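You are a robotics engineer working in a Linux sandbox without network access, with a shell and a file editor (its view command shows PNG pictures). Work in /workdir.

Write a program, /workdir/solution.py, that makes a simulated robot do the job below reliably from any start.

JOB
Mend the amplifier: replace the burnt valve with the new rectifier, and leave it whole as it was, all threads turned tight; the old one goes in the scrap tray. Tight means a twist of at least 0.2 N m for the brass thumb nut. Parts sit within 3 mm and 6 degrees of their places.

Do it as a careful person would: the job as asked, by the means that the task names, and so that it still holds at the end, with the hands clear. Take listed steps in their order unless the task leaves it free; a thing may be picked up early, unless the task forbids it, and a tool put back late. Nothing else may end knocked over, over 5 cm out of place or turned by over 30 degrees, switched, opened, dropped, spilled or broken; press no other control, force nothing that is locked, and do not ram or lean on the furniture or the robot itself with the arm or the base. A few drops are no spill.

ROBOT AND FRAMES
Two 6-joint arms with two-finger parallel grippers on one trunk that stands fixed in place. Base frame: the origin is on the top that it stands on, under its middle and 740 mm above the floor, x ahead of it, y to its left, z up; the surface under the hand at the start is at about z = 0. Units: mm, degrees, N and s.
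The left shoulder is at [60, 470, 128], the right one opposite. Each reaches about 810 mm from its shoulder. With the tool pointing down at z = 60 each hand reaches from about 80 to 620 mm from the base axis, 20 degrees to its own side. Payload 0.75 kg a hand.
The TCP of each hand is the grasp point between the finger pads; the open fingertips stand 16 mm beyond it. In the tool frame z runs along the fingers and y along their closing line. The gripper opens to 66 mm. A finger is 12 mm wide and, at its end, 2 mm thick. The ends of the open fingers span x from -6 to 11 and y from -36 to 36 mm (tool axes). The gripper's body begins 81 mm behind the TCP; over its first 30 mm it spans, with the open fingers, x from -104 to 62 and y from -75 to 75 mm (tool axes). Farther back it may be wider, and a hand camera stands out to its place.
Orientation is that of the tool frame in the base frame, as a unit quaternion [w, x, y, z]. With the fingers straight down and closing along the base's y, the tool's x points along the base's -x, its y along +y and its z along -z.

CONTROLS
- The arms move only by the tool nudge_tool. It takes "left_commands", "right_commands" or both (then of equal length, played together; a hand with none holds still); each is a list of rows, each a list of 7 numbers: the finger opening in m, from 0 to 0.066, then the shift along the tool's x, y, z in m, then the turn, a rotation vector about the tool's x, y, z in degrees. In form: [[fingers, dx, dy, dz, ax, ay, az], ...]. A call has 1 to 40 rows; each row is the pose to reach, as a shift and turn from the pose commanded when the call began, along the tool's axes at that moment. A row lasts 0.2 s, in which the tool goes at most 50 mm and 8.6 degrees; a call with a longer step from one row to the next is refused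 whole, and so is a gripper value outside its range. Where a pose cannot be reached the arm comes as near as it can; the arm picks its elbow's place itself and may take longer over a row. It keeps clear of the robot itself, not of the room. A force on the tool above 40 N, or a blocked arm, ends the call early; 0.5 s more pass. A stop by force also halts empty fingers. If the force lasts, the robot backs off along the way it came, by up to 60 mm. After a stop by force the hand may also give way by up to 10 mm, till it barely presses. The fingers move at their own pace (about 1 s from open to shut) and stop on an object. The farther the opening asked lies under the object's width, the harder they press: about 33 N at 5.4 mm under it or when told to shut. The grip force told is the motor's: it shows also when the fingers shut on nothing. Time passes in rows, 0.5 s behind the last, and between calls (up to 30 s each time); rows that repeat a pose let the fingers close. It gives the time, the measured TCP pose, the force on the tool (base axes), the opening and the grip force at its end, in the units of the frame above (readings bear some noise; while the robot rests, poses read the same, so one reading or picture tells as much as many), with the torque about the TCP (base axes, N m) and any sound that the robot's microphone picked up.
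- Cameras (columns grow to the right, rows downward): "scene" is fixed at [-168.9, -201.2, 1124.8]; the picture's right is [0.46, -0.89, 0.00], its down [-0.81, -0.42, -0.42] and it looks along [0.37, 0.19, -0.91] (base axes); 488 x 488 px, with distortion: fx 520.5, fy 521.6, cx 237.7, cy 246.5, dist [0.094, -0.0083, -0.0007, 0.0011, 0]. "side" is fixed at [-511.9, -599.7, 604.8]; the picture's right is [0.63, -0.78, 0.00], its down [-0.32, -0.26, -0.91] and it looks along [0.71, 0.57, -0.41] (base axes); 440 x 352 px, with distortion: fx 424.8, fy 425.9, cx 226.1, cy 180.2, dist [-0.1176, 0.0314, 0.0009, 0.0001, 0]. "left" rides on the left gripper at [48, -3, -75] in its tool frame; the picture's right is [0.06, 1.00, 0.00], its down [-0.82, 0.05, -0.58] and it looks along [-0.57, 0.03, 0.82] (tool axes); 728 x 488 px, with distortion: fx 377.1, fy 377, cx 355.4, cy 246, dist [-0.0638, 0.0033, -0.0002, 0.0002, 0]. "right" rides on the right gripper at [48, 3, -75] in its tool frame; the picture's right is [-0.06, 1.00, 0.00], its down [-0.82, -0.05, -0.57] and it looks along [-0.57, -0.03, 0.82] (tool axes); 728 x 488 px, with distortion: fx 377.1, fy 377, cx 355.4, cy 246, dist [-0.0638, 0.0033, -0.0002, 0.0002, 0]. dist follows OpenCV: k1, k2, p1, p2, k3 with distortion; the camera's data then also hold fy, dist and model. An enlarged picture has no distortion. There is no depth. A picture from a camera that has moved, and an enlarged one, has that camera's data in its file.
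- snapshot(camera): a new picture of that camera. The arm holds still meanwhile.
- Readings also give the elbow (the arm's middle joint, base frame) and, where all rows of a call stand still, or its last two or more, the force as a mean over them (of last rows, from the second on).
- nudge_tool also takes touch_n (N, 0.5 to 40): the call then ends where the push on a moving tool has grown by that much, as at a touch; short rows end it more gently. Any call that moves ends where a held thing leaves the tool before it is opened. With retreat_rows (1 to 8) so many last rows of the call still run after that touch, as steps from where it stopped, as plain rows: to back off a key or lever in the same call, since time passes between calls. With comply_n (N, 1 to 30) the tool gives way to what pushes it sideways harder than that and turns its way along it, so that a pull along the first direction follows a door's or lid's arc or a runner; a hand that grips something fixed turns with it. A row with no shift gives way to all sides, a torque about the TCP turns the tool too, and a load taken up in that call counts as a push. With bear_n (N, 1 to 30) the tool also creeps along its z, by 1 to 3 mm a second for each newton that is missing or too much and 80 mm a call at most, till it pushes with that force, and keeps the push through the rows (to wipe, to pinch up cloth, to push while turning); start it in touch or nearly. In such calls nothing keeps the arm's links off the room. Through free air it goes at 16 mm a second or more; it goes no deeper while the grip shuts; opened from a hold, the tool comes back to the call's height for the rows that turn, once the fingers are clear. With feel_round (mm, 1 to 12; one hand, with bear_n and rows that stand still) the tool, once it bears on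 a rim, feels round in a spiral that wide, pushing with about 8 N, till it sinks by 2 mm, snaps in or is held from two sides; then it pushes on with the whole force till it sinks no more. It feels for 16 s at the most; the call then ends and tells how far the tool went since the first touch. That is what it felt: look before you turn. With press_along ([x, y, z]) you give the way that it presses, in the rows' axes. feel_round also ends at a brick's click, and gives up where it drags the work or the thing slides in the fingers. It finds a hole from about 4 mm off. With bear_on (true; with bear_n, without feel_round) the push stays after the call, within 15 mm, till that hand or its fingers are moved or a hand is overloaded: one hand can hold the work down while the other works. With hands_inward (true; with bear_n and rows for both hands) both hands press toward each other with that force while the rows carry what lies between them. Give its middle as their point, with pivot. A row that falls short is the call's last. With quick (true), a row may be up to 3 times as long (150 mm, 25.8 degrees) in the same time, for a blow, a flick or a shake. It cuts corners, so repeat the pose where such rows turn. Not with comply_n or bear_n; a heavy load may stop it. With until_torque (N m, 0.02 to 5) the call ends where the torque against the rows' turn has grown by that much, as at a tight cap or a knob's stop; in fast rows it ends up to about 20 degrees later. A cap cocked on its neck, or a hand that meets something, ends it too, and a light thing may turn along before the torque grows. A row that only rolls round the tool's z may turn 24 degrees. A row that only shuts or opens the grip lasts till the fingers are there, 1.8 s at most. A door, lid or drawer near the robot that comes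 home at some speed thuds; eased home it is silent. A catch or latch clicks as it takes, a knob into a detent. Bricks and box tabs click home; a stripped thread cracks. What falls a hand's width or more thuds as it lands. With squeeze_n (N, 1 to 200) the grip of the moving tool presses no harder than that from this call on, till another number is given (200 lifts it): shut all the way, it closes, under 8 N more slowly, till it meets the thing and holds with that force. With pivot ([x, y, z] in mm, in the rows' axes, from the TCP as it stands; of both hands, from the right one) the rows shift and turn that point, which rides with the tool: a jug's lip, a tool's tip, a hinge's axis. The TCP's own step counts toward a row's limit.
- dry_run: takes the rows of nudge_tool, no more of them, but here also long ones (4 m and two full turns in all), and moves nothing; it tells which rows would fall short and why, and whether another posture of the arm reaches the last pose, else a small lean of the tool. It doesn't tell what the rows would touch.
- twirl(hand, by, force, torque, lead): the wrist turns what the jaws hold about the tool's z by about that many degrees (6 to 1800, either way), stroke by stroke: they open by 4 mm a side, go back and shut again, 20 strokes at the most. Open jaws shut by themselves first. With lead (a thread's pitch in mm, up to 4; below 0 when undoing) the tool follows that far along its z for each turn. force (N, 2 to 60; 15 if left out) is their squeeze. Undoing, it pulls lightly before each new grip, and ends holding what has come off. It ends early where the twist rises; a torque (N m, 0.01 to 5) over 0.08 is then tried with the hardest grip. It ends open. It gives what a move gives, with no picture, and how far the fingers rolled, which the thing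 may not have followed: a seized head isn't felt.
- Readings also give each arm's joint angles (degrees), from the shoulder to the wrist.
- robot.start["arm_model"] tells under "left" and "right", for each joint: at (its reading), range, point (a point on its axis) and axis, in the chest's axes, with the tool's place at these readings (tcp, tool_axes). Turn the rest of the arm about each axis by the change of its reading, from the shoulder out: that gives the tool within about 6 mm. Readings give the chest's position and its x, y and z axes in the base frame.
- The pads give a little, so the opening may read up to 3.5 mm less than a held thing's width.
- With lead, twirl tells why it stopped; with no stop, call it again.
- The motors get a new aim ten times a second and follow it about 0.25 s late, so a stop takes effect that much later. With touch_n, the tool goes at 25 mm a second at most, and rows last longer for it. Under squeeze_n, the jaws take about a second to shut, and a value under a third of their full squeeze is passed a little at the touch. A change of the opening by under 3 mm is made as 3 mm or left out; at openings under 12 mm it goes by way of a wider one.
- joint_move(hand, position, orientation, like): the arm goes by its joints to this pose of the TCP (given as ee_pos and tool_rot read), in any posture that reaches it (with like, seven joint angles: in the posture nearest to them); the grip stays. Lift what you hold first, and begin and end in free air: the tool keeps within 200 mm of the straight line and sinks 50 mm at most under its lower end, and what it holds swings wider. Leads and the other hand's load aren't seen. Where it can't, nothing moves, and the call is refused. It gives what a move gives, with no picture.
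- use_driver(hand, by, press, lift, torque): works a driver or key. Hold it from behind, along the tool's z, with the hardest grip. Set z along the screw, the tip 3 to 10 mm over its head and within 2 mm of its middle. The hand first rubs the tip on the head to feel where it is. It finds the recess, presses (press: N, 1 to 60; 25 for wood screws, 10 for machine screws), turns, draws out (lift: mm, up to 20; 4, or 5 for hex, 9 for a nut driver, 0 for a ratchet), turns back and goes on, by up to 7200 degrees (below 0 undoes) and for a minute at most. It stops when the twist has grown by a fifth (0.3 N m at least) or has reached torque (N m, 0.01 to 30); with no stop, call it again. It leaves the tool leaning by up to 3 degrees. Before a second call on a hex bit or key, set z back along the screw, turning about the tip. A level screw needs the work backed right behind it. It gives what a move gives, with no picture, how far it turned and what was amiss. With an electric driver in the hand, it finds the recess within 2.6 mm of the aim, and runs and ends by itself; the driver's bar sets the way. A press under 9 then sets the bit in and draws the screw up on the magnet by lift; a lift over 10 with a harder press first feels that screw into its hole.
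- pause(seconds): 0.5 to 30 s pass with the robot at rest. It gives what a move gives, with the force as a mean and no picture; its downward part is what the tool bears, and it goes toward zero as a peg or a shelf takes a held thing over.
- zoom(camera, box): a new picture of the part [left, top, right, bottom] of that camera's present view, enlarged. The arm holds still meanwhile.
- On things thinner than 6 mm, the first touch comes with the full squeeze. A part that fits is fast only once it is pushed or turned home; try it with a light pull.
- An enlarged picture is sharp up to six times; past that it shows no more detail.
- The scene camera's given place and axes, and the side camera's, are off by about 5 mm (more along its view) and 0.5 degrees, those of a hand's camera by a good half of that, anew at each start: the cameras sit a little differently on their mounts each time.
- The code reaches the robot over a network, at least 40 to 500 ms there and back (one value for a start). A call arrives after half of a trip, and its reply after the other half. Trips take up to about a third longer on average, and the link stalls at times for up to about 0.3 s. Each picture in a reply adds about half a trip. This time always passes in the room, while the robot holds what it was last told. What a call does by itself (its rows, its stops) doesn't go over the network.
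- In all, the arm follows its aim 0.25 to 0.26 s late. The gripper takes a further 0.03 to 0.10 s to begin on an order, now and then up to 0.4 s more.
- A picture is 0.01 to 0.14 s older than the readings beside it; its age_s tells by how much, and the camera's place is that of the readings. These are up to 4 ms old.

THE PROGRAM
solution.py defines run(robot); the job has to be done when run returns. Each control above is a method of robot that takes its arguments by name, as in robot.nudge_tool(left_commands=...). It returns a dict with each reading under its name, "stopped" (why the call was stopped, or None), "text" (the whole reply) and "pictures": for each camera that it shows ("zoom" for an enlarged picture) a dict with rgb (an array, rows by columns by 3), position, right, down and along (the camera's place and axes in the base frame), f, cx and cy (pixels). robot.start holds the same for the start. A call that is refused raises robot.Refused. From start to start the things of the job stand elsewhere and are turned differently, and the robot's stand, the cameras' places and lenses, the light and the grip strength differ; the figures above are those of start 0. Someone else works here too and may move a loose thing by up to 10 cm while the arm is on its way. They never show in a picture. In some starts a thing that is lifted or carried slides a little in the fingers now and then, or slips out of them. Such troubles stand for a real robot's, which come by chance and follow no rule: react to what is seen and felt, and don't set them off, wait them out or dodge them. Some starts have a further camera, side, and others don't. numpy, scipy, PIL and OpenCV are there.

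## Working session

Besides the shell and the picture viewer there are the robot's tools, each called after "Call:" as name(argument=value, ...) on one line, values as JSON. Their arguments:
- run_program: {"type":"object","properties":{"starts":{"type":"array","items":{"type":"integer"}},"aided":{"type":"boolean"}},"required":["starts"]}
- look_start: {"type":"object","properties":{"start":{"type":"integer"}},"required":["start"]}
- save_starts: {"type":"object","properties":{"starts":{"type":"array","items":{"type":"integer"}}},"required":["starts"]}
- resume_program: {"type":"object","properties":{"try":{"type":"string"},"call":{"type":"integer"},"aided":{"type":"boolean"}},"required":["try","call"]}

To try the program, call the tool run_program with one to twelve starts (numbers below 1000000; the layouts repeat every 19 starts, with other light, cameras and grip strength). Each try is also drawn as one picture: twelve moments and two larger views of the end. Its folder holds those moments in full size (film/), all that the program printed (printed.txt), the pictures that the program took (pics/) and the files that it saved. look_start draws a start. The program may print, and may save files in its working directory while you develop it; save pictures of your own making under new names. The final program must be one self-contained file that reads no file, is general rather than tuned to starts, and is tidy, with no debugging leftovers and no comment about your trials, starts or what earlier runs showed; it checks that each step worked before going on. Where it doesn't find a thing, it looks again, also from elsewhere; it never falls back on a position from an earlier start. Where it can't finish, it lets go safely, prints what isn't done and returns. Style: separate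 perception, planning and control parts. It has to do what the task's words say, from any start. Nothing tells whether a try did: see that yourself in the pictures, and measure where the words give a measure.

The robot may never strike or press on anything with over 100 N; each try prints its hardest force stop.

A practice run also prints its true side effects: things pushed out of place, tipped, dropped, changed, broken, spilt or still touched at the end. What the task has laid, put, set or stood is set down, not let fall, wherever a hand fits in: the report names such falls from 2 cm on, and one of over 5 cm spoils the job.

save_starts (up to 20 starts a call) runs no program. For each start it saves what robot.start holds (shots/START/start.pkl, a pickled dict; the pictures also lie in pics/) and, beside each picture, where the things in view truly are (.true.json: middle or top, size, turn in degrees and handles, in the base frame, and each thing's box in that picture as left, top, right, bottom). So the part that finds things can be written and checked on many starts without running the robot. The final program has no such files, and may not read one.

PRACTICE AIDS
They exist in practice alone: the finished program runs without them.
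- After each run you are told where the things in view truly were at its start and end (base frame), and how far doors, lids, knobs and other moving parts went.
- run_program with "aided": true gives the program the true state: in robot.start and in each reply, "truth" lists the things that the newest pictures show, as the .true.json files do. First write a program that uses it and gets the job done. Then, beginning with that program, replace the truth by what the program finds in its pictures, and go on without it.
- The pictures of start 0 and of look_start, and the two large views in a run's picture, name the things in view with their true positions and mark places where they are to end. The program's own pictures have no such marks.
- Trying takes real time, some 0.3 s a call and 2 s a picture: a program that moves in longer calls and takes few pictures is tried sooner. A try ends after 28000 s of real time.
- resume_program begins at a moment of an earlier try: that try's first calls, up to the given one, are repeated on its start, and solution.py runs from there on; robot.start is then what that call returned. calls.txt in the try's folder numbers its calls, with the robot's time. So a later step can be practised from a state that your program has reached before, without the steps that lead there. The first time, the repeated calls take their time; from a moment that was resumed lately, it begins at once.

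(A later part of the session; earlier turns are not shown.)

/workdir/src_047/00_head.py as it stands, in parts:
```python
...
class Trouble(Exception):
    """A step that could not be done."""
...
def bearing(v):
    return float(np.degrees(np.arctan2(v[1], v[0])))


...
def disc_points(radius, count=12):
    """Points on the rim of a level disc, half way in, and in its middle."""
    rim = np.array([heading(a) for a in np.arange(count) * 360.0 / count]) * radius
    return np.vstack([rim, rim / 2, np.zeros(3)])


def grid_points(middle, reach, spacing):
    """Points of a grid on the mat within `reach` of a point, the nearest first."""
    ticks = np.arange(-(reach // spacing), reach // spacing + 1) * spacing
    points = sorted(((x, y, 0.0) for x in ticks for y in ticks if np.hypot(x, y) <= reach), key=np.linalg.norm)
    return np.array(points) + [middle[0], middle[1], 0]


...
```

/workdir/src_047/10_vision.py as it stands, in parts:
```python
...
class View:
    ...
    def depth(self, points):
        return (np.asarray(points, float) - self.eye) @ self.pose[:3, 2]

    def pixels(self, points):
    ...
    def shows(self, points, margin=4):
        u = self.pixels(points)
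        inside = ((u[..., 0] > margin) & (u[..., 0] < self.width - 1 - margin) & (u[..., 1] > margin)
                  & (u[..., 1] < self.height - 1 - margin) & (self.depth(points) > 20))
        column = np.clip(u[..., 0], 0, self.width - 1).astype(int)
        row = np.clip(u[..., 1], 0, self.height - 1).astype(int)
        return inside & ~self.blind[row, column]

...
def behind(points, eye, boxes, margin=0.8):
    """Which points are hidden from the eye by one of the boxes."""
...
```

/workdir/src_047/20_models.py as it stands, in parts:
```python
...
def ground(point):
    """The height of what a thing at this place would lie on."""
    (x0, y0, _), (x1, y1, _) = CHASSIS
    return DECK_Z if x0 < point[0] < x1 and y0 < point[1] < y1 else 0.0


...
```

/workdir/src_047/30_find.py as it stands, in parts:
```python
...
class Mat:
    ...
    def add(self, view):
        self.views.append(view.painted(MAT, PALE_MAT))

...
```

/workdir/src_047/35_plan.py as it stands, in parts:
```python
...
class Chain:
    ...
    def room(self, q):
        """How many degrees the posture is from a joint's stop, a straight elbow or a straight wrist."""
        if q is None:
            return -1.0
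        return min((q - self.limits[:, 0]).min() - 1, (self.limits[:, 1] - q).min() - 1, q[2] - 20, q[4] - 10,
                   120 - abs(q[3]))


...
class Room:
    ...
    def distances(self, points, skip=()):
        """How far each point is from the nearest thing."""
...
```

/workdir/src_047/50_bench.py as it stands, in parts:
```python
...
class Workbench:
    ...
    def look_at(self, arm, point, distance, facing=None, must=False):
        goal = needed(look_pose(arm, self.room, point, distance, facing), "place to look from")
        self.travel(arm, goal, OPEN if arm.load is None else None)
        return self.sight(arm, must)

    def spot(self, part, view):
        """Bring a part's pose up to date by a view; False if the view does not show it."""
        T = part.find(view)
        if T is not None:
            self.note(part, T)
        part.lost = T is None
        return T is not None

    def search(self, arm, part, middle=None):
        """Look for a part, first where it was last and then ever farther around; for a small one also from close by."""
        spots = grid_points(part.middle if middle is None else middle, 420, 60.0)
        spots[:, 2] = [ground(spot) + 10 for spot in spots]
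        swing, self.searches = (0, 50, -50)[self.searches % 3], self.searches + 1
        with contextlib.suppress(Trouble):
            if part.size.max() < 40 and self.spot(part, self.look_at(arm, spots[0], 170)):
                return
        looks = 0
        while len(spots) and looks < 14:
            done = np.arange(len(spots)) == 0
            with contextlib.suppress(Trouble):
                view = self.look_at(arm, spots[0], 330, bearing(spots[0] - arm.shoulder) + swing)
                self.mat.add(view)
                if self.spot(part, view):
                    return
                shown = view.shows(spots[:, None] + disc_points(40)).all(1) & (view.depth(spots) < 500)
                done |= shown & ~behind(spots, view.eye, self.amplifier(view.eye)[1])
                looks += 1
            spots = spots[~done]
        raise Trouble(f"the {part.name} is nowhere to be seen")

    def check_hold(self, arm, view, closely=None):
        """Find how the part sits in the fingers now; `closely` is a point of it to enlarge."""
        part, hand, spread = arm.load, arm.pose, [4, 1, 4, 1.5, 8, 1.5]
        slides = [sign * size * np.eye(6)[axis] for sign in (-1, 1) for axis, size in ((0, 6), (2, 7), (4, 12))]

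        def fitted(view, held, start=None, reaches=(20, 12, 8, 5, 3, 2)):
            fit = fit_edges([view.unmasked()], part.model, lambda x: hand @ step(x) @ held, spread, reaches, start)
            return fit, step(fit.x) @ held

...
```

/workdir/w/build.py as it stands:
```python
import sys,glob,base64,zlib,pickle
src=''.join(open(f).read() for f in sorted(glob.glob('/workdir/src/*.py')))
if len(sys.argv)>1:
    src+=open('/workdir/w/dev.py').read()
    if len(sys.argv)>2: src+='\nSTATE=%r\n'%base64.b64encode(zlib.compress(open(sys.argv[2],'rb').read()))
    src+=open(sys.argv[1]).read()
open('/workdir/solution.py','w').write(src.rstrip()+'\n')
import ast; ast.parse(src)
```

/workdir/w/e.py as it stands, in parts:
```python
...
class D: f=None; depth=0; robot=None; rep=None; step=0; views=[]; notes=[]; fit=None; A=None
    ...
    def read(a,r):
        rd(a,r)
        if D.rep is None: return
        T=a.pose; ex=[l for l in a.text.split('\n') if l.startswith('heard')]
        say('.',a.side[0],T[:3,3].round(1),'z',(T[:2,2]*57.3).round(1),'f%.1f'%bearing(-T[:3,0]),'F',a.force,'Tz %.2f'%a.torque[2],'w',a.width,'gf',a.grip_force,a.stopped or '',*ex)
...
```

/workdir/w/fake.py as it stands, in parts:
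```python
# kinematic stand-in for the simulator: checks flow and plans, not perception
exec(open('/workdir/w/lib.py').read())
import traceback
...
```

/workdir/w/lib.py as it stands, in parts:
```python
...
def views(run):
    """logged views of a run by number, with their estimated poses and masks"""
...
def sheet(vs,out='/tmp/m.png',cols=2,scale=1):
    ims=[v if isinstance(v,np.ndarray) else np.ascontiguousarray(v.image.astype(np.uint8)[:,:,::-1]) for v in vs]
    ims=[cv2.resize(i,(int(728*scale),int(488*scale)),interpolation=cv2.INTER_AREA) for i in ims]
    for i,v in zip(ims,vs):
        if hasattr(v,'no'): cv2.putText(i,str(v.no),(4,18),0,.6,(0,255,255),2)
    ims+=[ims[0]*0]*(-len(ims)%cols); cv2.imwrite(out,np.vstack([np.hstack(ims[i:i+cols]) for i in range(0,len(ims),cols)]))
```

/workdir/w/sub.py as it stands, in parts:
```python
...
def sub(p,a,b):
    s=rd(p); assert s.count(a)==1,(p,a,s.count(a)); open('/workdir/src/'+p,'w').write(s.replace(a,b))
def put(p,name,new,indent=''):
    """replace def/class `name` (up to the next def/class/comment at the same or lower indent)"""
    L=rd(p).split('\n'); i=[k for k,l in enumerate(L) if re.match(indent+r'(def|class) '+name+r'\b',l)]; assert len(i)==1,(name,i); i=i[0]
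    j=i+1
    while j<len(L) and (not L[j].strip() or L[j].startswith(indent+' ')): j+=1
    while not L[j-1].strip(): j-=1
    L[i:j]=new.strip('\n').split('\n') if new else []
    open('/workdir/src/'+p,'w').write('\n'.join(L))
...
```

```bash
cd /workdir; cat > /tmp/ed.py <<'E'
exec(open('/workdir/w/sub.py').read())
put('50_bench.py','search','''    def search(self, arm, part, middle=None):
        """Look for a part, first where it was last and then ever farther around.

        A small part counts as found only once it is seen from close by.
        """
        def seen_closely(point):
            with contextlib.suppress(Trouble):
                return self.spot(part, self.look_at(arm, point, 170, bearing(point - arm.shoulder) + swing))
            return False

        spots = grid_points(part.middle if middle is None else middle, 420, 60.0)
        spots[:, 2] = [ground(spot) + 10 for spot in spots]
        spots = np.vstack([spots[:1], spots[1:][self.room.distances(spots[1:], [part.name]) > 0]])
        swing, self.searches = (0, 50, -50)[self.searches % 3], self.searches + 1
        small, last, looks = part.size.max() < 40, part.pose, 0
        if small and seen_closely(spots[0]):
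            return
        while len(spots) and looks < 14:
            done = np.arange(len(spots)) == 0
            with contextlib.suppress(Trouble):
                view = self.look_at(arm, spots[0], 330, bearing(spots[0] - arm.shoulder) + swing)
                self.mat.add(view)
                if self.spot(part, view) and (not small or seen_closely(part.middle)):
                    return
                shown = view.shows(spots[:, None] + disc_points(40)).all(1) & (view.depth(spots) < 500)
                done |= shown & ~behind(spots, view.eye, self.amplifier(view.eye)[1])
                looks += 1
            part.pose, part.lost, spots = last, True, spots[~done]
        raise Trouble(f"the {part.name} is nowhere to be seen")
''',M)
E
python3 /tmp/ed.py; awk 'length>120' src/*; grep -n "pick_nut\|self.stand\b" src/60_job.py; cat w/e.py | head -70; ls runs/047_start110/*.pkl | tail -22
```

```text
29:        self.tray, self.stand = Box("scrap tray", TRAY, [RED], TRAY_WALLS), Box("stand", STAND, [WOOD, BROWN])
31:            nut.lookalikes = [self.nuts[-end], self.burnt, self.rectifier, self.stand]
88:        self.gather(views, [self.stand, self.rectifier])
155:    def pick_nut(self, arm, nut):
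168:            if self.pick_nut(arm, nut):
188:            self.pick_nut(arm, nut)
import sys, traceback, functools
class D: f=None; depth=0; robot=None; rep=None; step=0; views=[]; notes=[]; fit=None; A=None
def say(*a):
    D.f.write('%4d %5.0f '%(D.robot.n,D.robot.clock)+' '*D.depth+' '.join(str(x) for x in a)+'\n'); D.f.flush()
def fmt(x):
    if isinstance(x,Arm): return x.side[0].upper()
    if isinstance(x,Part): return x.name
    if isinstance(x,View): return 'pic%d'%getattr(x,'no',-1)
    if isinstance(x,Fit): return 'fit(%.2f/%d x=%s)'%(x.support,x.count,x.x.round(1))
    if isinstance(x,np.ndarray) and x.shape==(4,4): return 'T(%s b%.1f z%s)'%(x[:3,3].round(1),bearing(x[:3,0]),(x[:3,2]*[57.3,57.3,1]).round(1))
    if isinstance(x,np.ndarray): return str(x.round(1)) if x.size<8 else 'arr'
    if isinstance(x,(float,np.floating)): return '%.2f'%x
    if isinstance(x,(tuple,list)): return '('+','.join(fmt(v) for v in x)+')' if len(x)<5 else 'list%d'%len(x)
    if callable(x) or isinstance(x,(Room,Mat,Workbench)): return ''
    return str(x)
def keep(tag):
    pickle.dump((D.robot.n,D.robot.truth,D.step,_enc(D.rep,{})),open('st_%04d_%s.pkl'%(D.robot.n,tag),'wb')); pickle.dump(D.views,open('views.pkl','wb'))
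def trace(owner,name,enter=True,state=False,after=None):
    f=getattr(owner,name) if owner else globals()[name]
    @functools.wraps(f)
    def g(*a,**k):
        if state: keep(name)
        if enter: say('>'+name,*[fmt(x) for x in a],*['%s=%s'%(n,fmt(x)) for n,x in k.items()])
        D.depth+=1; t=time.process_time()
        try: r=f(*a,**k)
        except Trouble as e:
            if not hasattr(e,'said'): e.said=1; say('!! TROUBLE',e)
            raise
        finally: D.depth-=1
        t=time.process_time()-t
        if after or r is not None or not enter: say('='+name,*([] if enter else [fmt(x) for x in a]),'->',fmt(r),after(*a) if after else '','cpu%.0f'%t if t>3 else '')
        return r
    setattr(owner,name,g) if owner else globals().__setitem__(name,g)
def truth_of(part):
    n={'left thumb nut':'nut+1','right thumb nut':'nut-1','stand':'valve stand'}.get(part.name,part.name); t=D.robot.truth.get(n)
    if t is None or D.A is None or part.pose is None: return ''
    return 'mid %s true %s yaw %s tilt %s'%(part.middle.round(1),(np.array(t['centre'])-D.A),t['yaw'],t['tilt'])
def instrument():
    for n in 'take_cage set_down lay_down plug_in start_nut screw_down tighten lower_cage find_stripe take_standing take_lying stand_up pull_out take_nut lift_nut search'.split(): trace(Repair,n,state=True)
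    for n in 'travel rest look_at approach grasp let_go calibrate nut_height reach_nut unscrew wrench meets_flange lift_cage watch_cage check_cage leave'.split(): trace(Repair,n)
    trace(Repair,'spot',False,after=lambda s,p,v:truth_of(p))
    trace(Repair,'check_hold',True,after=lambda s,a,*r:'held '+fmt(a.held)+' at '+fmt(a.pose@a.held))
    trace(Part,'stays',False); trace(Ways,'winding',False)
    for n in 'settle touch_down held_down strain'.split(): trace(Arm,n)
    for n in 'find_amplifier find_leaflet find_burnt_socket stripe_bearing nut_place cage_grip cage_place socket_grip socket_porch lying_grip standing_place nut_grip'.split(): trace(None,n,False)
    fe=fit_edges
    def fit_edges2(*a,**k): D.fit=r=fe(*a,**k); D.notes.append('%.2f/%d'%(r.support,r.count)); return r
    globals()['fit_edges']=fit_edges2
    def fits(): r=' '.join(D.notes[-12:]); D.notes=[]; return r
    for cls,n in ((Arm,'sight'),(Arm,'calibrate_mount')):
        def wrap_(f,n):
            def g(a,*r):
                D.notes=[]; T=a.pose@a.mount; ok=f(a,*r); say(n,fmt(a),ok,fits(),'moved',difference(a.pose@a.mount,T).round(1))
                if n=='sight' and D.views[-1]['no']==r[1].no: D.views[-1].update(pose=a.pose@a.mount,hand=a.pose,sighted=ok)
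                return ok
            return g
        setattr(cls,n,wrap_(getattr(cls,n),n))
    for n in('spot','check_hold','nut_height','watch_cage'):
        def wrap2(f):
            def g(*a,**k):
                D.notes=[]
                try: return f(*a,**k)
                finally: say('  fits',fits())
            return g
        setattr(Repair,n,wrap2(getattr(Repair,n)))
    av=Arm.view
    def view(a,p):
        v=av(a,p); v.no=D.robot.pics; D.views.append(dict(no=v.no,call=D.robot.n,side=a.side,pose=v.pose,hand=a.pose,width=a.width,load=a.load and a.load.name,held=a.held,pos=np.array(p['position']),f=p['f'],amp=copy.deepcopy(D.rep.amplifier.__dict__),truth=dict(D.robot.truth),parts={q.name:q.pose for q in [D.rep.cage,D.rep.burnt,D.rep.rectifier,D.rep.tray,*D.rep.nuts.values()]})); say('pic',v.no,a.side,'zoom' if p['f']>450 else ''); return v
    Arm.view=view
    rd=Arm.read; last={}
runs/047_start110/st_0291_plug_in.pkl
runs/047_start110/st_0321_step7.pkl
runs/047_start110/st_0322_take_cage.pkl
runs/047_start110/st_0342_lower_cage.pkl
runs/047_start110/st_0412_step8.pkl
runs/047_start110/st_0412_take_nut.pkl
runs/047_start110/st_0426_start_nut.pkl
runs/047_start110/st_0431_recovered.pkl
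runs/047_start110/st_0431_search.pkl
runs/047_start110/st_0441_take_nut.pkl
runs/047_start110/st_0445_recovered.pkl
runs/047_start110/st_0445_search.pkl
runs/047_start110/st_0459_take_nut.pkl
runs/047_start110/st_0462_recovered.pkl
runs/047_start110/st_0462_search.pkl
runs/047_start110/st_0466_take_nut.pkl
runs/047_start110/st_0469_recovered.pkl
runs/047_start110/st_0469_search.pkl
runs/047_start110/st_0471_take_nut.pkl
runs/047_start110/st_0475_recovered.pkl
runs/047_start110/st_0476_end.pkl
runs/047_start110/views.pkl
```

```bash
cd /workdir; sed -i 's/pull_out take_nut lift_nut/pull_out take_nut pick_nut lift_nut/' w/e.py; python3 w/build.py w/e.py runs/047_start109/st_0061_recovered.pkl; tail -30 w/e.py | cut -c1-250
```

```text
    Arm.read=read
    rc=Repair.recover
    def recover(s):
        e=sys.exc_info(); msg='%d: %s @%s'%(D.robot.n,e[1],'>'.join(f.name for f in traceback.extract_tb(e[2]) if f.name not in('g','persist','<lambda>'))); say('RECOVER',msg); print(msg); rc(s); keep('recovered')
    Repair.recover=recover
STOP=globals().get('STOP',99)
def run(robot):
    D.robot=robot=Spy(robot); D.f=open('log.txt','w'); instrument()
    first,rep=restore(robot) if 'STATE' in globals() else (0,Repair(robot))
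    D.rep=rep
    if 'valve stand' in robot.truth and 'amplifier chassis' in robot.truth: D.A=np.r_[np.array(robot.truth['amplifier chassis']['centre'][:2])-[40,0],0]
    try:
        for D.step,(name,act) in enumerate(rep.steps()):
            if D.step<first: continue
            if D.step>STOP: return
            say('#### STEP',D.step,name); keep('step%d'%D.step)
            try: rep.persist(act)
            except Trouble as t: print('STOPPED in',name,':',t); break
        else: print('ALL STEPS DONE')
        rep.leave()
    except Exception:
        say(traceback.format_exc()); print(traceback.format_exc()[-700:])
    finally:
        print('calls',robot.n,'pics',robot.pics,'clock',robot.clock); keep('end')
def _more():
    w=Repair.wrench
    def wrench(s,arm,*a):
        r=w(s,arm,*a); arm.picture(); t=D.robot.truth.get('nut%+d'%arm.end,{}); say('TWIST',arm.side[0],a[0],r.round(2).tolist(),'yaw',t.get('yaw'),'z',t.get('centre',[0,0,0])[2]); return r
    Repair.wrench=wrench
_more()
```

Call:
resume_program(try="047_start109", call=61, aided=true)

```text
start 109: the program ran to its end; ended at 2328 s after 926 calls; force stops 0; side effects: none; picture: runs/048_start109/film.png
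truly, at the start (base frame, mm): valve cage middle [115.0, 10.0, 103.0], turned -90.0 degrees; output valve middle [115.0, 56.0, 99.0], turned -90.0 degrees; output valve middle [115.0, -36.0, 99.0], turned -90.0 degrees; rectifier middle [215.0, 190.0, 15.0], turned 95.0 degrees; brass thumb nut middle [115.0, 122.0, 60.0], turned -90.0 degrees; brass thumb nut middle [115.0, -102.0, 60.0], turned -90.0 degrees; burnt valve middle [115.0, 10.0, 99.0], turned -90.0 degrees; amp scrap top [215.0, -270.0, 4.0], turned -90.0 degrees; leaflet middle [395.0, 260.0, 133.0], turned -93.0 degrees; scrap tray middle [215.0, -270.0, 15.0], turned -90.0 degrees; amplifier chassis middle [155.0, 10.0, 56.0], turned -90.0 degrees; valve stand middle [185.0, 240.0, 9.0], turned -90.0 degrees; valve socket carton middle [465.0, -450.0, 40.0], turned -94.0 degrees
truly, at the end (base frame, mm): valve cage middle [115.0, 10.0, 103.0], turned -90.0 degrees; output valve middle [115.0, 56.0, 99.0], turned -90.0 degrees; output valve middle [115.0, -36.0, 99.0], turned -90.0 degrees; rectifier middle [115.0, 10.0, 99.0], turned -90.0 degrees; brass thumb nut middle [115.0, 122.0, 59.0], turned 10.0 degrees; brass thumb nut middle [115.0, -102.0, 59.0], turned -31.0 degrees; burnt valve middle [213.0, -265.0, 18.0], turned 176.0 degrees; amp scrap top [215.0, -270.0, 4.0], turned -90.0 degrees; leaflet middle [395.0, 260.0, 133.0], turned -93.0 degrees; valve socket carton middle [465.0, -450.0, 40.0], turned -94.0 degrees; scrap tray middle [215.0, -270.0, 15.0], turned -90.0 degrees; valve stand middle [188.0, 241.0, 9.0], turned -86.0 degrees
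81: the left thumb nut has slipped out of the fingers @take_nut_off>park_nut>set_down>travel>follow>send>command
125: the left thumb nut is nowhere to be seen @take_nut_off>search
164: the left thumb nut is nowhere to be seen @take_nut_off>search
202: the left thumb nut is nowhere to be seen @take_nut_off>search
687: found no grip for the nut @put_nut_on>take_nut>pick_nut>approach>needed
690: found no grip for the nut @put_nut_on>take_nut>pick_nut>approach>needed
727: the left thumb nut is nowhere to be seen @put_nut_on>search
ALL STEPS DONE
calls 987 pics 190 clock 2328.2
```

```bash
cd /workdir; grep -E "=spot|RECOVER|nut_grip|STEP|>set_down|>grasp" runs/048_start109/log.txt | grep -E "nut|STEP" | cut -c1-170 | awk '{k=$1} k<260 || (k>660&&k<860)' | sed 's/left thumb nut/LN/; s/  */ /g' | head -130
```

```text
 61 275 #### STEP 2 take the LN off
 63 277 =spot LN pic1 -> False mid [-57.7 163.2 83.4] true [-22. 128. 58.] yaw 5.0 tilt 16 
 65 281 =spot LN pic2 -> True mid [-23.3 126.6 55.3] true [-22. 128. 58.] yaw 5.0 tilt 16 
 67 285 =spot LN pic3 -> True mid [-23.7 127.5 56.1] true [-22. 128. 58.] yaw 5.0 tilt 16 
 67 285 =nut_grip L LN -> T([-23.7 126.6 70.3] b90.0 z[ 0. -14.8 -1. ]) 
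 69 290 =spot LN pic4 -> True mid [-23.5 127.5 57. ] true [-22. 128. 58.] yaw 5.0 tilt 16 
 72 297 =nut_grip L LN -> T([-23.5 126.6 71.1] b90.0 z[ 0. -14.8 -1. ]) 
 74 299 =spot LN pic6 -> True mid [-23.4 127.1 56.2] true [-22. 128. 58.] yaw 5.0 tilt 16 
 78 307 >grasp L LN
 81 312 RECOVER 81: the LN has slipped out of the fingers @take_nut_off>park_nut>set_down>travel>follow>send>command
 87 322 =spot LN pic8 -> False mid [-48.5 185.4 58. ] true [ 44. 180. 11.] yaw -49.0 tilt 153 
 89 325 =spot LN pic9 -> False mid [-48.5 185.4 58. ] true [ 44. 180. 11.] yaw -49.0 tilt 153 
 91 328 =spot LN pic10 -> True mid [ 42.7 181. 12.7] true [ 44. 180. 11.] yaw -49.0 tilt 153 
 93 333 =spot LN pic11 -> False mid [ 42.7 181. 12.7] true [ 44. 180. 11.] yaw -49.0 tilt 153 
 95 337 =spot LN pic12 -> False mid [-48.5 185.4 58. ] true [ 44. 180. 11.] yaw -49.0 tilt 153 
 97 341 =spot LN pic13 -> False mid [-48.5 185.4 58. ] true [ 44. 180. 11.] yaw -49.0 tilt 153 
 99 345 =spot LN pic14 -> False mid [-48.5 185.4 58. ] true [ 44. 180. 11.] yaw -49.0 tilt 153 
 101 348 =spot LN pic15 -> False mid [-48.5 185.4 58. ] true [ 44. 180. 11.] yaw -49.0 tilt 153 
 103 351 =spot LN pic16 -> False mid [-48.5 185.4 58. ] true [ 44. 180. 11.] yaw -49.0 tilt 153 
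 105 355 =spot LN pic17 -> False mid [-48.5 185.4 58. ] true [ 44. 180. 11.] yaw -49.0 tilt 153 
 107 361 =spot LN pic18 -> False mid [-48.5 185.4 58. ] true [ 44. 180. 11.] yaw -49.0 tilt 153 
 109 366 =spot LN pic19 -> True mid [ 94.5 -14.2 63. ] true [ 44. 180. 11.] yaw -49.0 tilt 153 
 111 369 =spot LN pic20 -> False mid [ 94.5 -14.2 63. ] true [ 44. 180. 11.] yaw -49.0 tilt 153 
 114 378 =spot LN pic21 -> False mid [-48.5 185.4 58. ] true [ 44. 180. 11.] yaw -49.0 tilt 153 
 117 387 =spot LN pic22 -> True mid [92.6 -8.6 63. ] true [ 44. 180. 11.] yaw -49.0 tilt 153 
 119 391 =spot LN pic23 -> False mid [92.6 -8.6 63. ] true [ 44. 180. 11.] yaw -49.0 tilt 153 
 122 401 =spot LN pic24 -> False mid [-48.5 185.4 58. ] true [ 44. 180. 11.] yaw -49.0 tilt 153 
 125 411 =spot LN pic25 -> False mid [-48.5 185.4 58. ] true [ 44. 180. 11.] yaw -49.0 tilt 153 
 125 411 RECOVER 125: the LN is nowhere to be seen @take_nut_off>search
 130 422 =spot LN pic26 -> False mid [-48.5 185.4 58. ] true [ 44. 180. 11.] yaw -49.0 tilt 153 
 132 425 =spot LN pic27 -> False mid [-48.5 185.4 58. ] true [ 44. 180. 11.] yaw -49.0 tilt 153 
 134 428 =spot LN pic28 -> True mid [34.5 37.8 63.2] true [ 44. 180. 11.] yaw -49.0 tilt 153 
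 136 432 =spot LN pic29 -> False mid [34.5 37.8 63.2] true [ 44. 180. 11.] yaw -49.0 tilt 153 cpu3
 138 439 =spot LN pic30 -> False mid [-48.5 185.4 58. ] true [ 44. 180. 11.] yaw -49.0 tilt 153 
 140 443 =spot LN pic31 -> False mid [-48.5 185.4 58. ] true [ 44. 180. 11.] yaw -49.0 tilt 153 
 142 446 =spot LN pic32 -> False mid [-48.5 185.4 58. ] true [ 44. 180. 11.] yaw -49.0 tilt 153 
 144 451 =spot LN pic33 -> False mid [-48.5 185.4 58. ] true [ 44. 180. 11.] yaw -49.0 tilt 153 
 146 454 =spot LN pic34 -> True mid [ 74.4 -44.2 63.1] true [ 44. 180. 11.] yaw -49.0 tilt 153 cpu3
 148 460 =spot LN pic35 -> False mid [ 74.4 -44.2 63.1] true [ 44. 180. 11.] yaw -49.0 tilt 153 
 150 466 =spot LN pic36 -> False mid [-48.5 185.4 58. ] true [ 44. 180. 11.] yaw -49.0 tilt 153 
 152 470 =spot LN pic37 -> False mid [-48.5 185.4 58. ] true [ 44. 180. 11.] yaw -49.0 tilt 153 
 154 476 =spot LN pic38 -> False mid [-48.5 185.4 58. ] true [ 44. 180. 11.] yaw -49.0 tilt 153 
 156 482 =spot LN pic39 -> False mid [-48.5 185.4 58. ] true [ 44. 180. 11.] yaw -49.0 tilt 153 
 159 490 =spot LN pic40 -> False mid [-48.5 185.4 58. ] true [ 44. 180. 11.] yaw -49.0 tilt 153 
 162 499 =spot LN pic41 -> False mid [-48.5 185.4 58. ] true [ 44. 180. 11.] yaw -49.0 tilt 153 
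 164 506 =spot LN pic42 -> False mid [-48.5 185.4 58. ] true [ 44. 180. 11.] yaw -49.0 tilt 153 
 164 506 RECOVER 164: the LN is nowhere to be seen @take_nut_off>search
 170 517 =spot LN pic43 -> False mid [-48.5 185.4 58. ] true [ 44. 180. 11.] yaw -49.0 tilt 153 
 172 520 =spot LN pic44 -> False mid [-48.5 185.4 58. ] true [ 44. 180. 11.] yaw -49.0 tilt 153 
 174 523 =spot LN pic45 -> False mid [-48.5 185.4 58. ] true [ 44. 180. 11.] yaw -49.0 tilt 153 
 176 526 =spot LN pic46 -> False mid [-48.5 185.4 58. ] true [ 44. 180. 11.] yaw -49.0 tilt 153 
 178 529 =spot LN pic47 -> False mid [-48.5 185.4 58. ] true [ 44. 180. 11.] yaw -49.0 tilt 153 
 180 532 =spot LN pic48 -> False mid [-48.5 185.4 58. ] true [ 44. 180. 11.] yaw -49.0 tilt 153 
 182 536 =spot LN pic49 -> False mid [-48.5 185.4 58. ] true [ 44. 180. 11.] yaw -49.0 tilt 153 
 184 541 =spot LN pic50 -> False mid [-48.5 185.4 58. ] true [ 44. 180. 11.] yaw -49.0 tilt 153 
 186 546 =spot LN pic51 -> False mid [-48.5 185.4 58. ] true [ 44. 180. 11.] yaw -49.0 tilt 153 
 188 552 =spot LN pic52 -> False mid [-48.5 185.4 58. ] true [ 44. 180. 11.] yaw -49.0 tilt 153 
 190 558 =spot LN pic53 -> False mid [-48.5 185.4 58. ] true [ 44. 180. 11.] yaw -49.0 tilt 153 
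 193 567 =spot LN pic54 -> False mid [-48.5 185.4 58. ] true [ 44. 180. 11.] yaw -49.0 tilt 153 
 196 576 =spot LN pic55 -> False mid [-48.5 185.4 58. ] true [ 44. 180. 11.] yaw -49.0 tilt 153 
 199 584 =spot LN pic56 -> False mid [-48.5 185.4 58. ] true [ 44. 180. 11.] yaw -49.0 tilt 153 
 202 591 =spot LN pic57 -> False mid [-48.5 185.4 58. ] true [ 44. 180. 11.] yaw -49.0 tilt 153 
 202 591 RECOVER 202: the LN is nowhere to be seen @take_nut_off>search
 208 603 =spot LN pic58 -> True mid [ 41.3 256.6 13. ] true [ 44. 180. 11.] yaw -49.0 tilt 153 
 208 603 #### STEP 3 take the right thumb nut off
 243 821 >grasp R right thumb nut
 686 1661 #### STEP 9 screw the LN tight
 687 1665 =nut_grip L LN -> None 
 687 1665 RECOVER 687: found no grip for the nut @put_nut_on>take_nut>pick_nut>approach>needed
 690 1671 =spot LN pic131 -> True mid [35.9 65.9 62.6] true [ 48. 178. 7.] yaw -46.0 tilt 180 
 690 1671 =nut_grip L LN -> None 
 690 1671 RECOVER 690: found no grip for the nut @put_nut_on>take_nut>pick_nut>approach>needed
 696 1684 =spot LN pic132 -> False mid [35.9 65.9 62.6] true [ 48. 178. 7.] yaw -46.0 tilt 180 
 698 1690 =spot LN pic133 -> True mid [ 97.9 -28.5 63.1] true [ 48. 178. 7.] yaw -46.0 tilt 180 
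 700 1696 =spot LN pic134 -> False mid [ 97.9 -28.5 63.1] true [ 48. 178. 7.] yaw -46.0 tilt 180 
 702 1701 =spot LN pic135 -> False mid [35.9 65.9 62.6] true [ 48. 178. 7.] yaw -46.0 tilt 180 
 704 1704 =spot LN pic136 -> False mid [35.9 65.9 62.6] true [ 48. 178. 7.] yaw -46.0 tilt 180 
 706 1708 =spot LN pic137 -> False mid [35.9 65.9 62.6] true [ 48. 178. 7.] yaw -46.0 tilt 180 
 708 1714 =spot LN pic138 -> False mid [35.9 65.9 62.6] true [ 48. 178. 7.] yaw -46.0 tilt 180 
 710 1718 =spot LN pic139 -> False mid [35.9 65.9 62.6] true [ 48. 178. 7.] yaw -46.0 tilt 180 
 712 1723 =spot LN pic140 -> False mid [35.9 65.9 62.6] true [ 48. 178. 7.] yaw -46.0 tilt 180 
 714 1726 =spot LN pic141 -> False mid [35.9 65.9 62.6] true [ 48. 178. 7.] yaw -46.0 tilt 180 
 716 1730 =spot LN pic142 -> False mid [35.9 65.9 62.6] true [ 48. 178. 7.] yaw -46.0 tilt 180 
 718 1735 =spot LN pic143 -> False mid [35.9 65.9 62.6] true [ 48. 178. 7.] yaw -46.0 tilt 180 
 720 1740 =spot LN pic144 -> False mid [35.9 65.9 62.6] true [ 48. 178. 7.] yaw -46.0 tilt 180 
 723 1749 =spot LN pic145 -> False mid [35.9 65.9 62.6] true [ 48. 178. 7.] yaw -46.0 tilt 180 
 725 1754 =spot LN pic146 -> False mid [35.9 65.9 62.6] true [ 48. 178. 7.] yaw -46.0 tilt 180 
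 727 1759 =spot LN pic147 -> False mid [35.9 65.9 62.6] true [ 48. 178. 7.] yaw -46.0 tilt 180 
 727 1759 RECOVER 727: the LN is nowhere to be seen @put_nut_on>search
 734 1776 =spot LN pic148 -> False mid [35.9 65.9 62.6] true [ 48. 178. 7.] yaw -46.0 tilt 180 
 736 1783 =spot LN pic149 -> False mid [35.9 65.9 62.6] true [ 48. 178. 7.] yaw -46.0 tilt 180 
 738 1786 =spot LN pic150 -> False mid [35.9 65.9 62.6] true [ 48. 178. 7.] yaw -46.0 tilt 180 
 740 1788 =spot LN pic151 -> False mid [35.9 65.9 62.6] true [ 48. 178. 7.] yaw -46.0 tilt 180 
 742 1792 =spot LN pic152 -> False mid [35.9 65.9 62.6] true [ 48. 178. 7.] yaw -46.0 tilt 180 
 744 1797 =spot LN pic153 -> False mid [35.9 65.9 62.6] true [ 48. 178. 7.] yaw -46.0 tilt 180 
 746 1801 =spot LN pic154 -> False mid [35.9 65.9 62.6] true [ 48. 178. 7.] yaw -46.0 tilt 180 
 748 1806 =spot LN pic155 -> False mid [35.9 65.9 62.6] true [ 48. 178. 7.] yaw -46.0 tilt 180 
 750 1811 =spot LN pic156 -> True mid [ 50.4 178.2 5.7] true [ 48. 178. 7.] yaw -46.0 tilt 180 
 752 1816 =spot LN pic157 -> True mid [ 47.6 177.8 6.5] true [ 48. 178. 7.] yaw -46.0 tilt 180 
 752 1816 =nut_grip L LN -> T([ 48.7 181.9 20.5] b75.0 z[ -9.5 -35.6 -0.8]) 
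 754 1826 =spot LN pic158 -> False mid [ 47.6 177.8 6.5] true [ 48. 178. 7.] yaw -46.0 tilt 180 
 756 1830 =spot LN pic159 -> True mid [ 47.7 177.5 6.4] true [ 48. 178. 7.] yaw -46.0 tilt 180 
 756 1830 =nut_grip L LN -> T([ 48.8 181.7 20.5] b75.0 z[ -9.5 -35.6 -0.8]) 
 758 1836 =spot LN pic160 -> False mid [ 47.7 177.5 6.4] true [ 48. 178. 7.] yaw -46.0 tilt 180 
 763 1844 >grasp L LN
 781 1872 =spot LN pic163 -> True mid [-99.9 275. 12.2] true [-99. 275. 12.] yaw 0.0 tilt 90 
 781 1872 =nut_grip L LN -> T([-100. 273. 23.7] b89.4 z[-0. -0. -1.]) 
 783 1876 =spot LN pic164 -> True mid [-99.4 275.1 12.3] true [-99. 275. 12.] yaw 0.0 tilt 90 
 788 1885 >grasp L LN
 806 1909 =spot LN pic167 -> True mid [-99.7 266.4 6.6] true [-99. 266. 7.] yaw 22.0 tilt 0 
 806 1909 =nut_grip L LN -> T([-99.7 265.9 18.6] b90.0 z[ 0. -0. -1.]) 
 808 1914 =spot LN pic168 -> True mid [-99.2 265.6 6.3] true [-99. 266. 7.] yaw 22.0 tilt 0 
 816 1927 >grasp L LN
```

```bash
cd /workdir; cat > /tmp/a.py <<'E'
exec(open('/workdir/w/lib.py').read())
V=views('048_start109')
ims=[]
F={10:(42.7,181,12.7),19:(94.5,-14.2,63),28:(34.5,37.8,63.2),34:(74.4,-44.2,63.1),58:(41.3,256.6,13),131:(35.9,65.9,62.6)}
for n in (8,9,10,11,12,19,28,34,58):
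    v=V[n]; im=np.ascontiguousarray(v.image.astype(np.uint8)[:,:,::-1])
    for q,c in (((44,180,11.),(255,0,255)),(F.get(n),(0,255,255))):
        if q is not None:
            p=v.pixels(np.array([q],float))[0]; cv2.circle(im,(int(p[0]),int(p[1])),30,c,1)
    cv2.putText(im,str(n),(4,24),0,.8,(0,255,255),2); ims.append(im)
sheet(ims,cols=3,scale=.85)
E
OMP_NUM_THREADS=1 python3 /tmp/a.py
```

```text
(no output)
```

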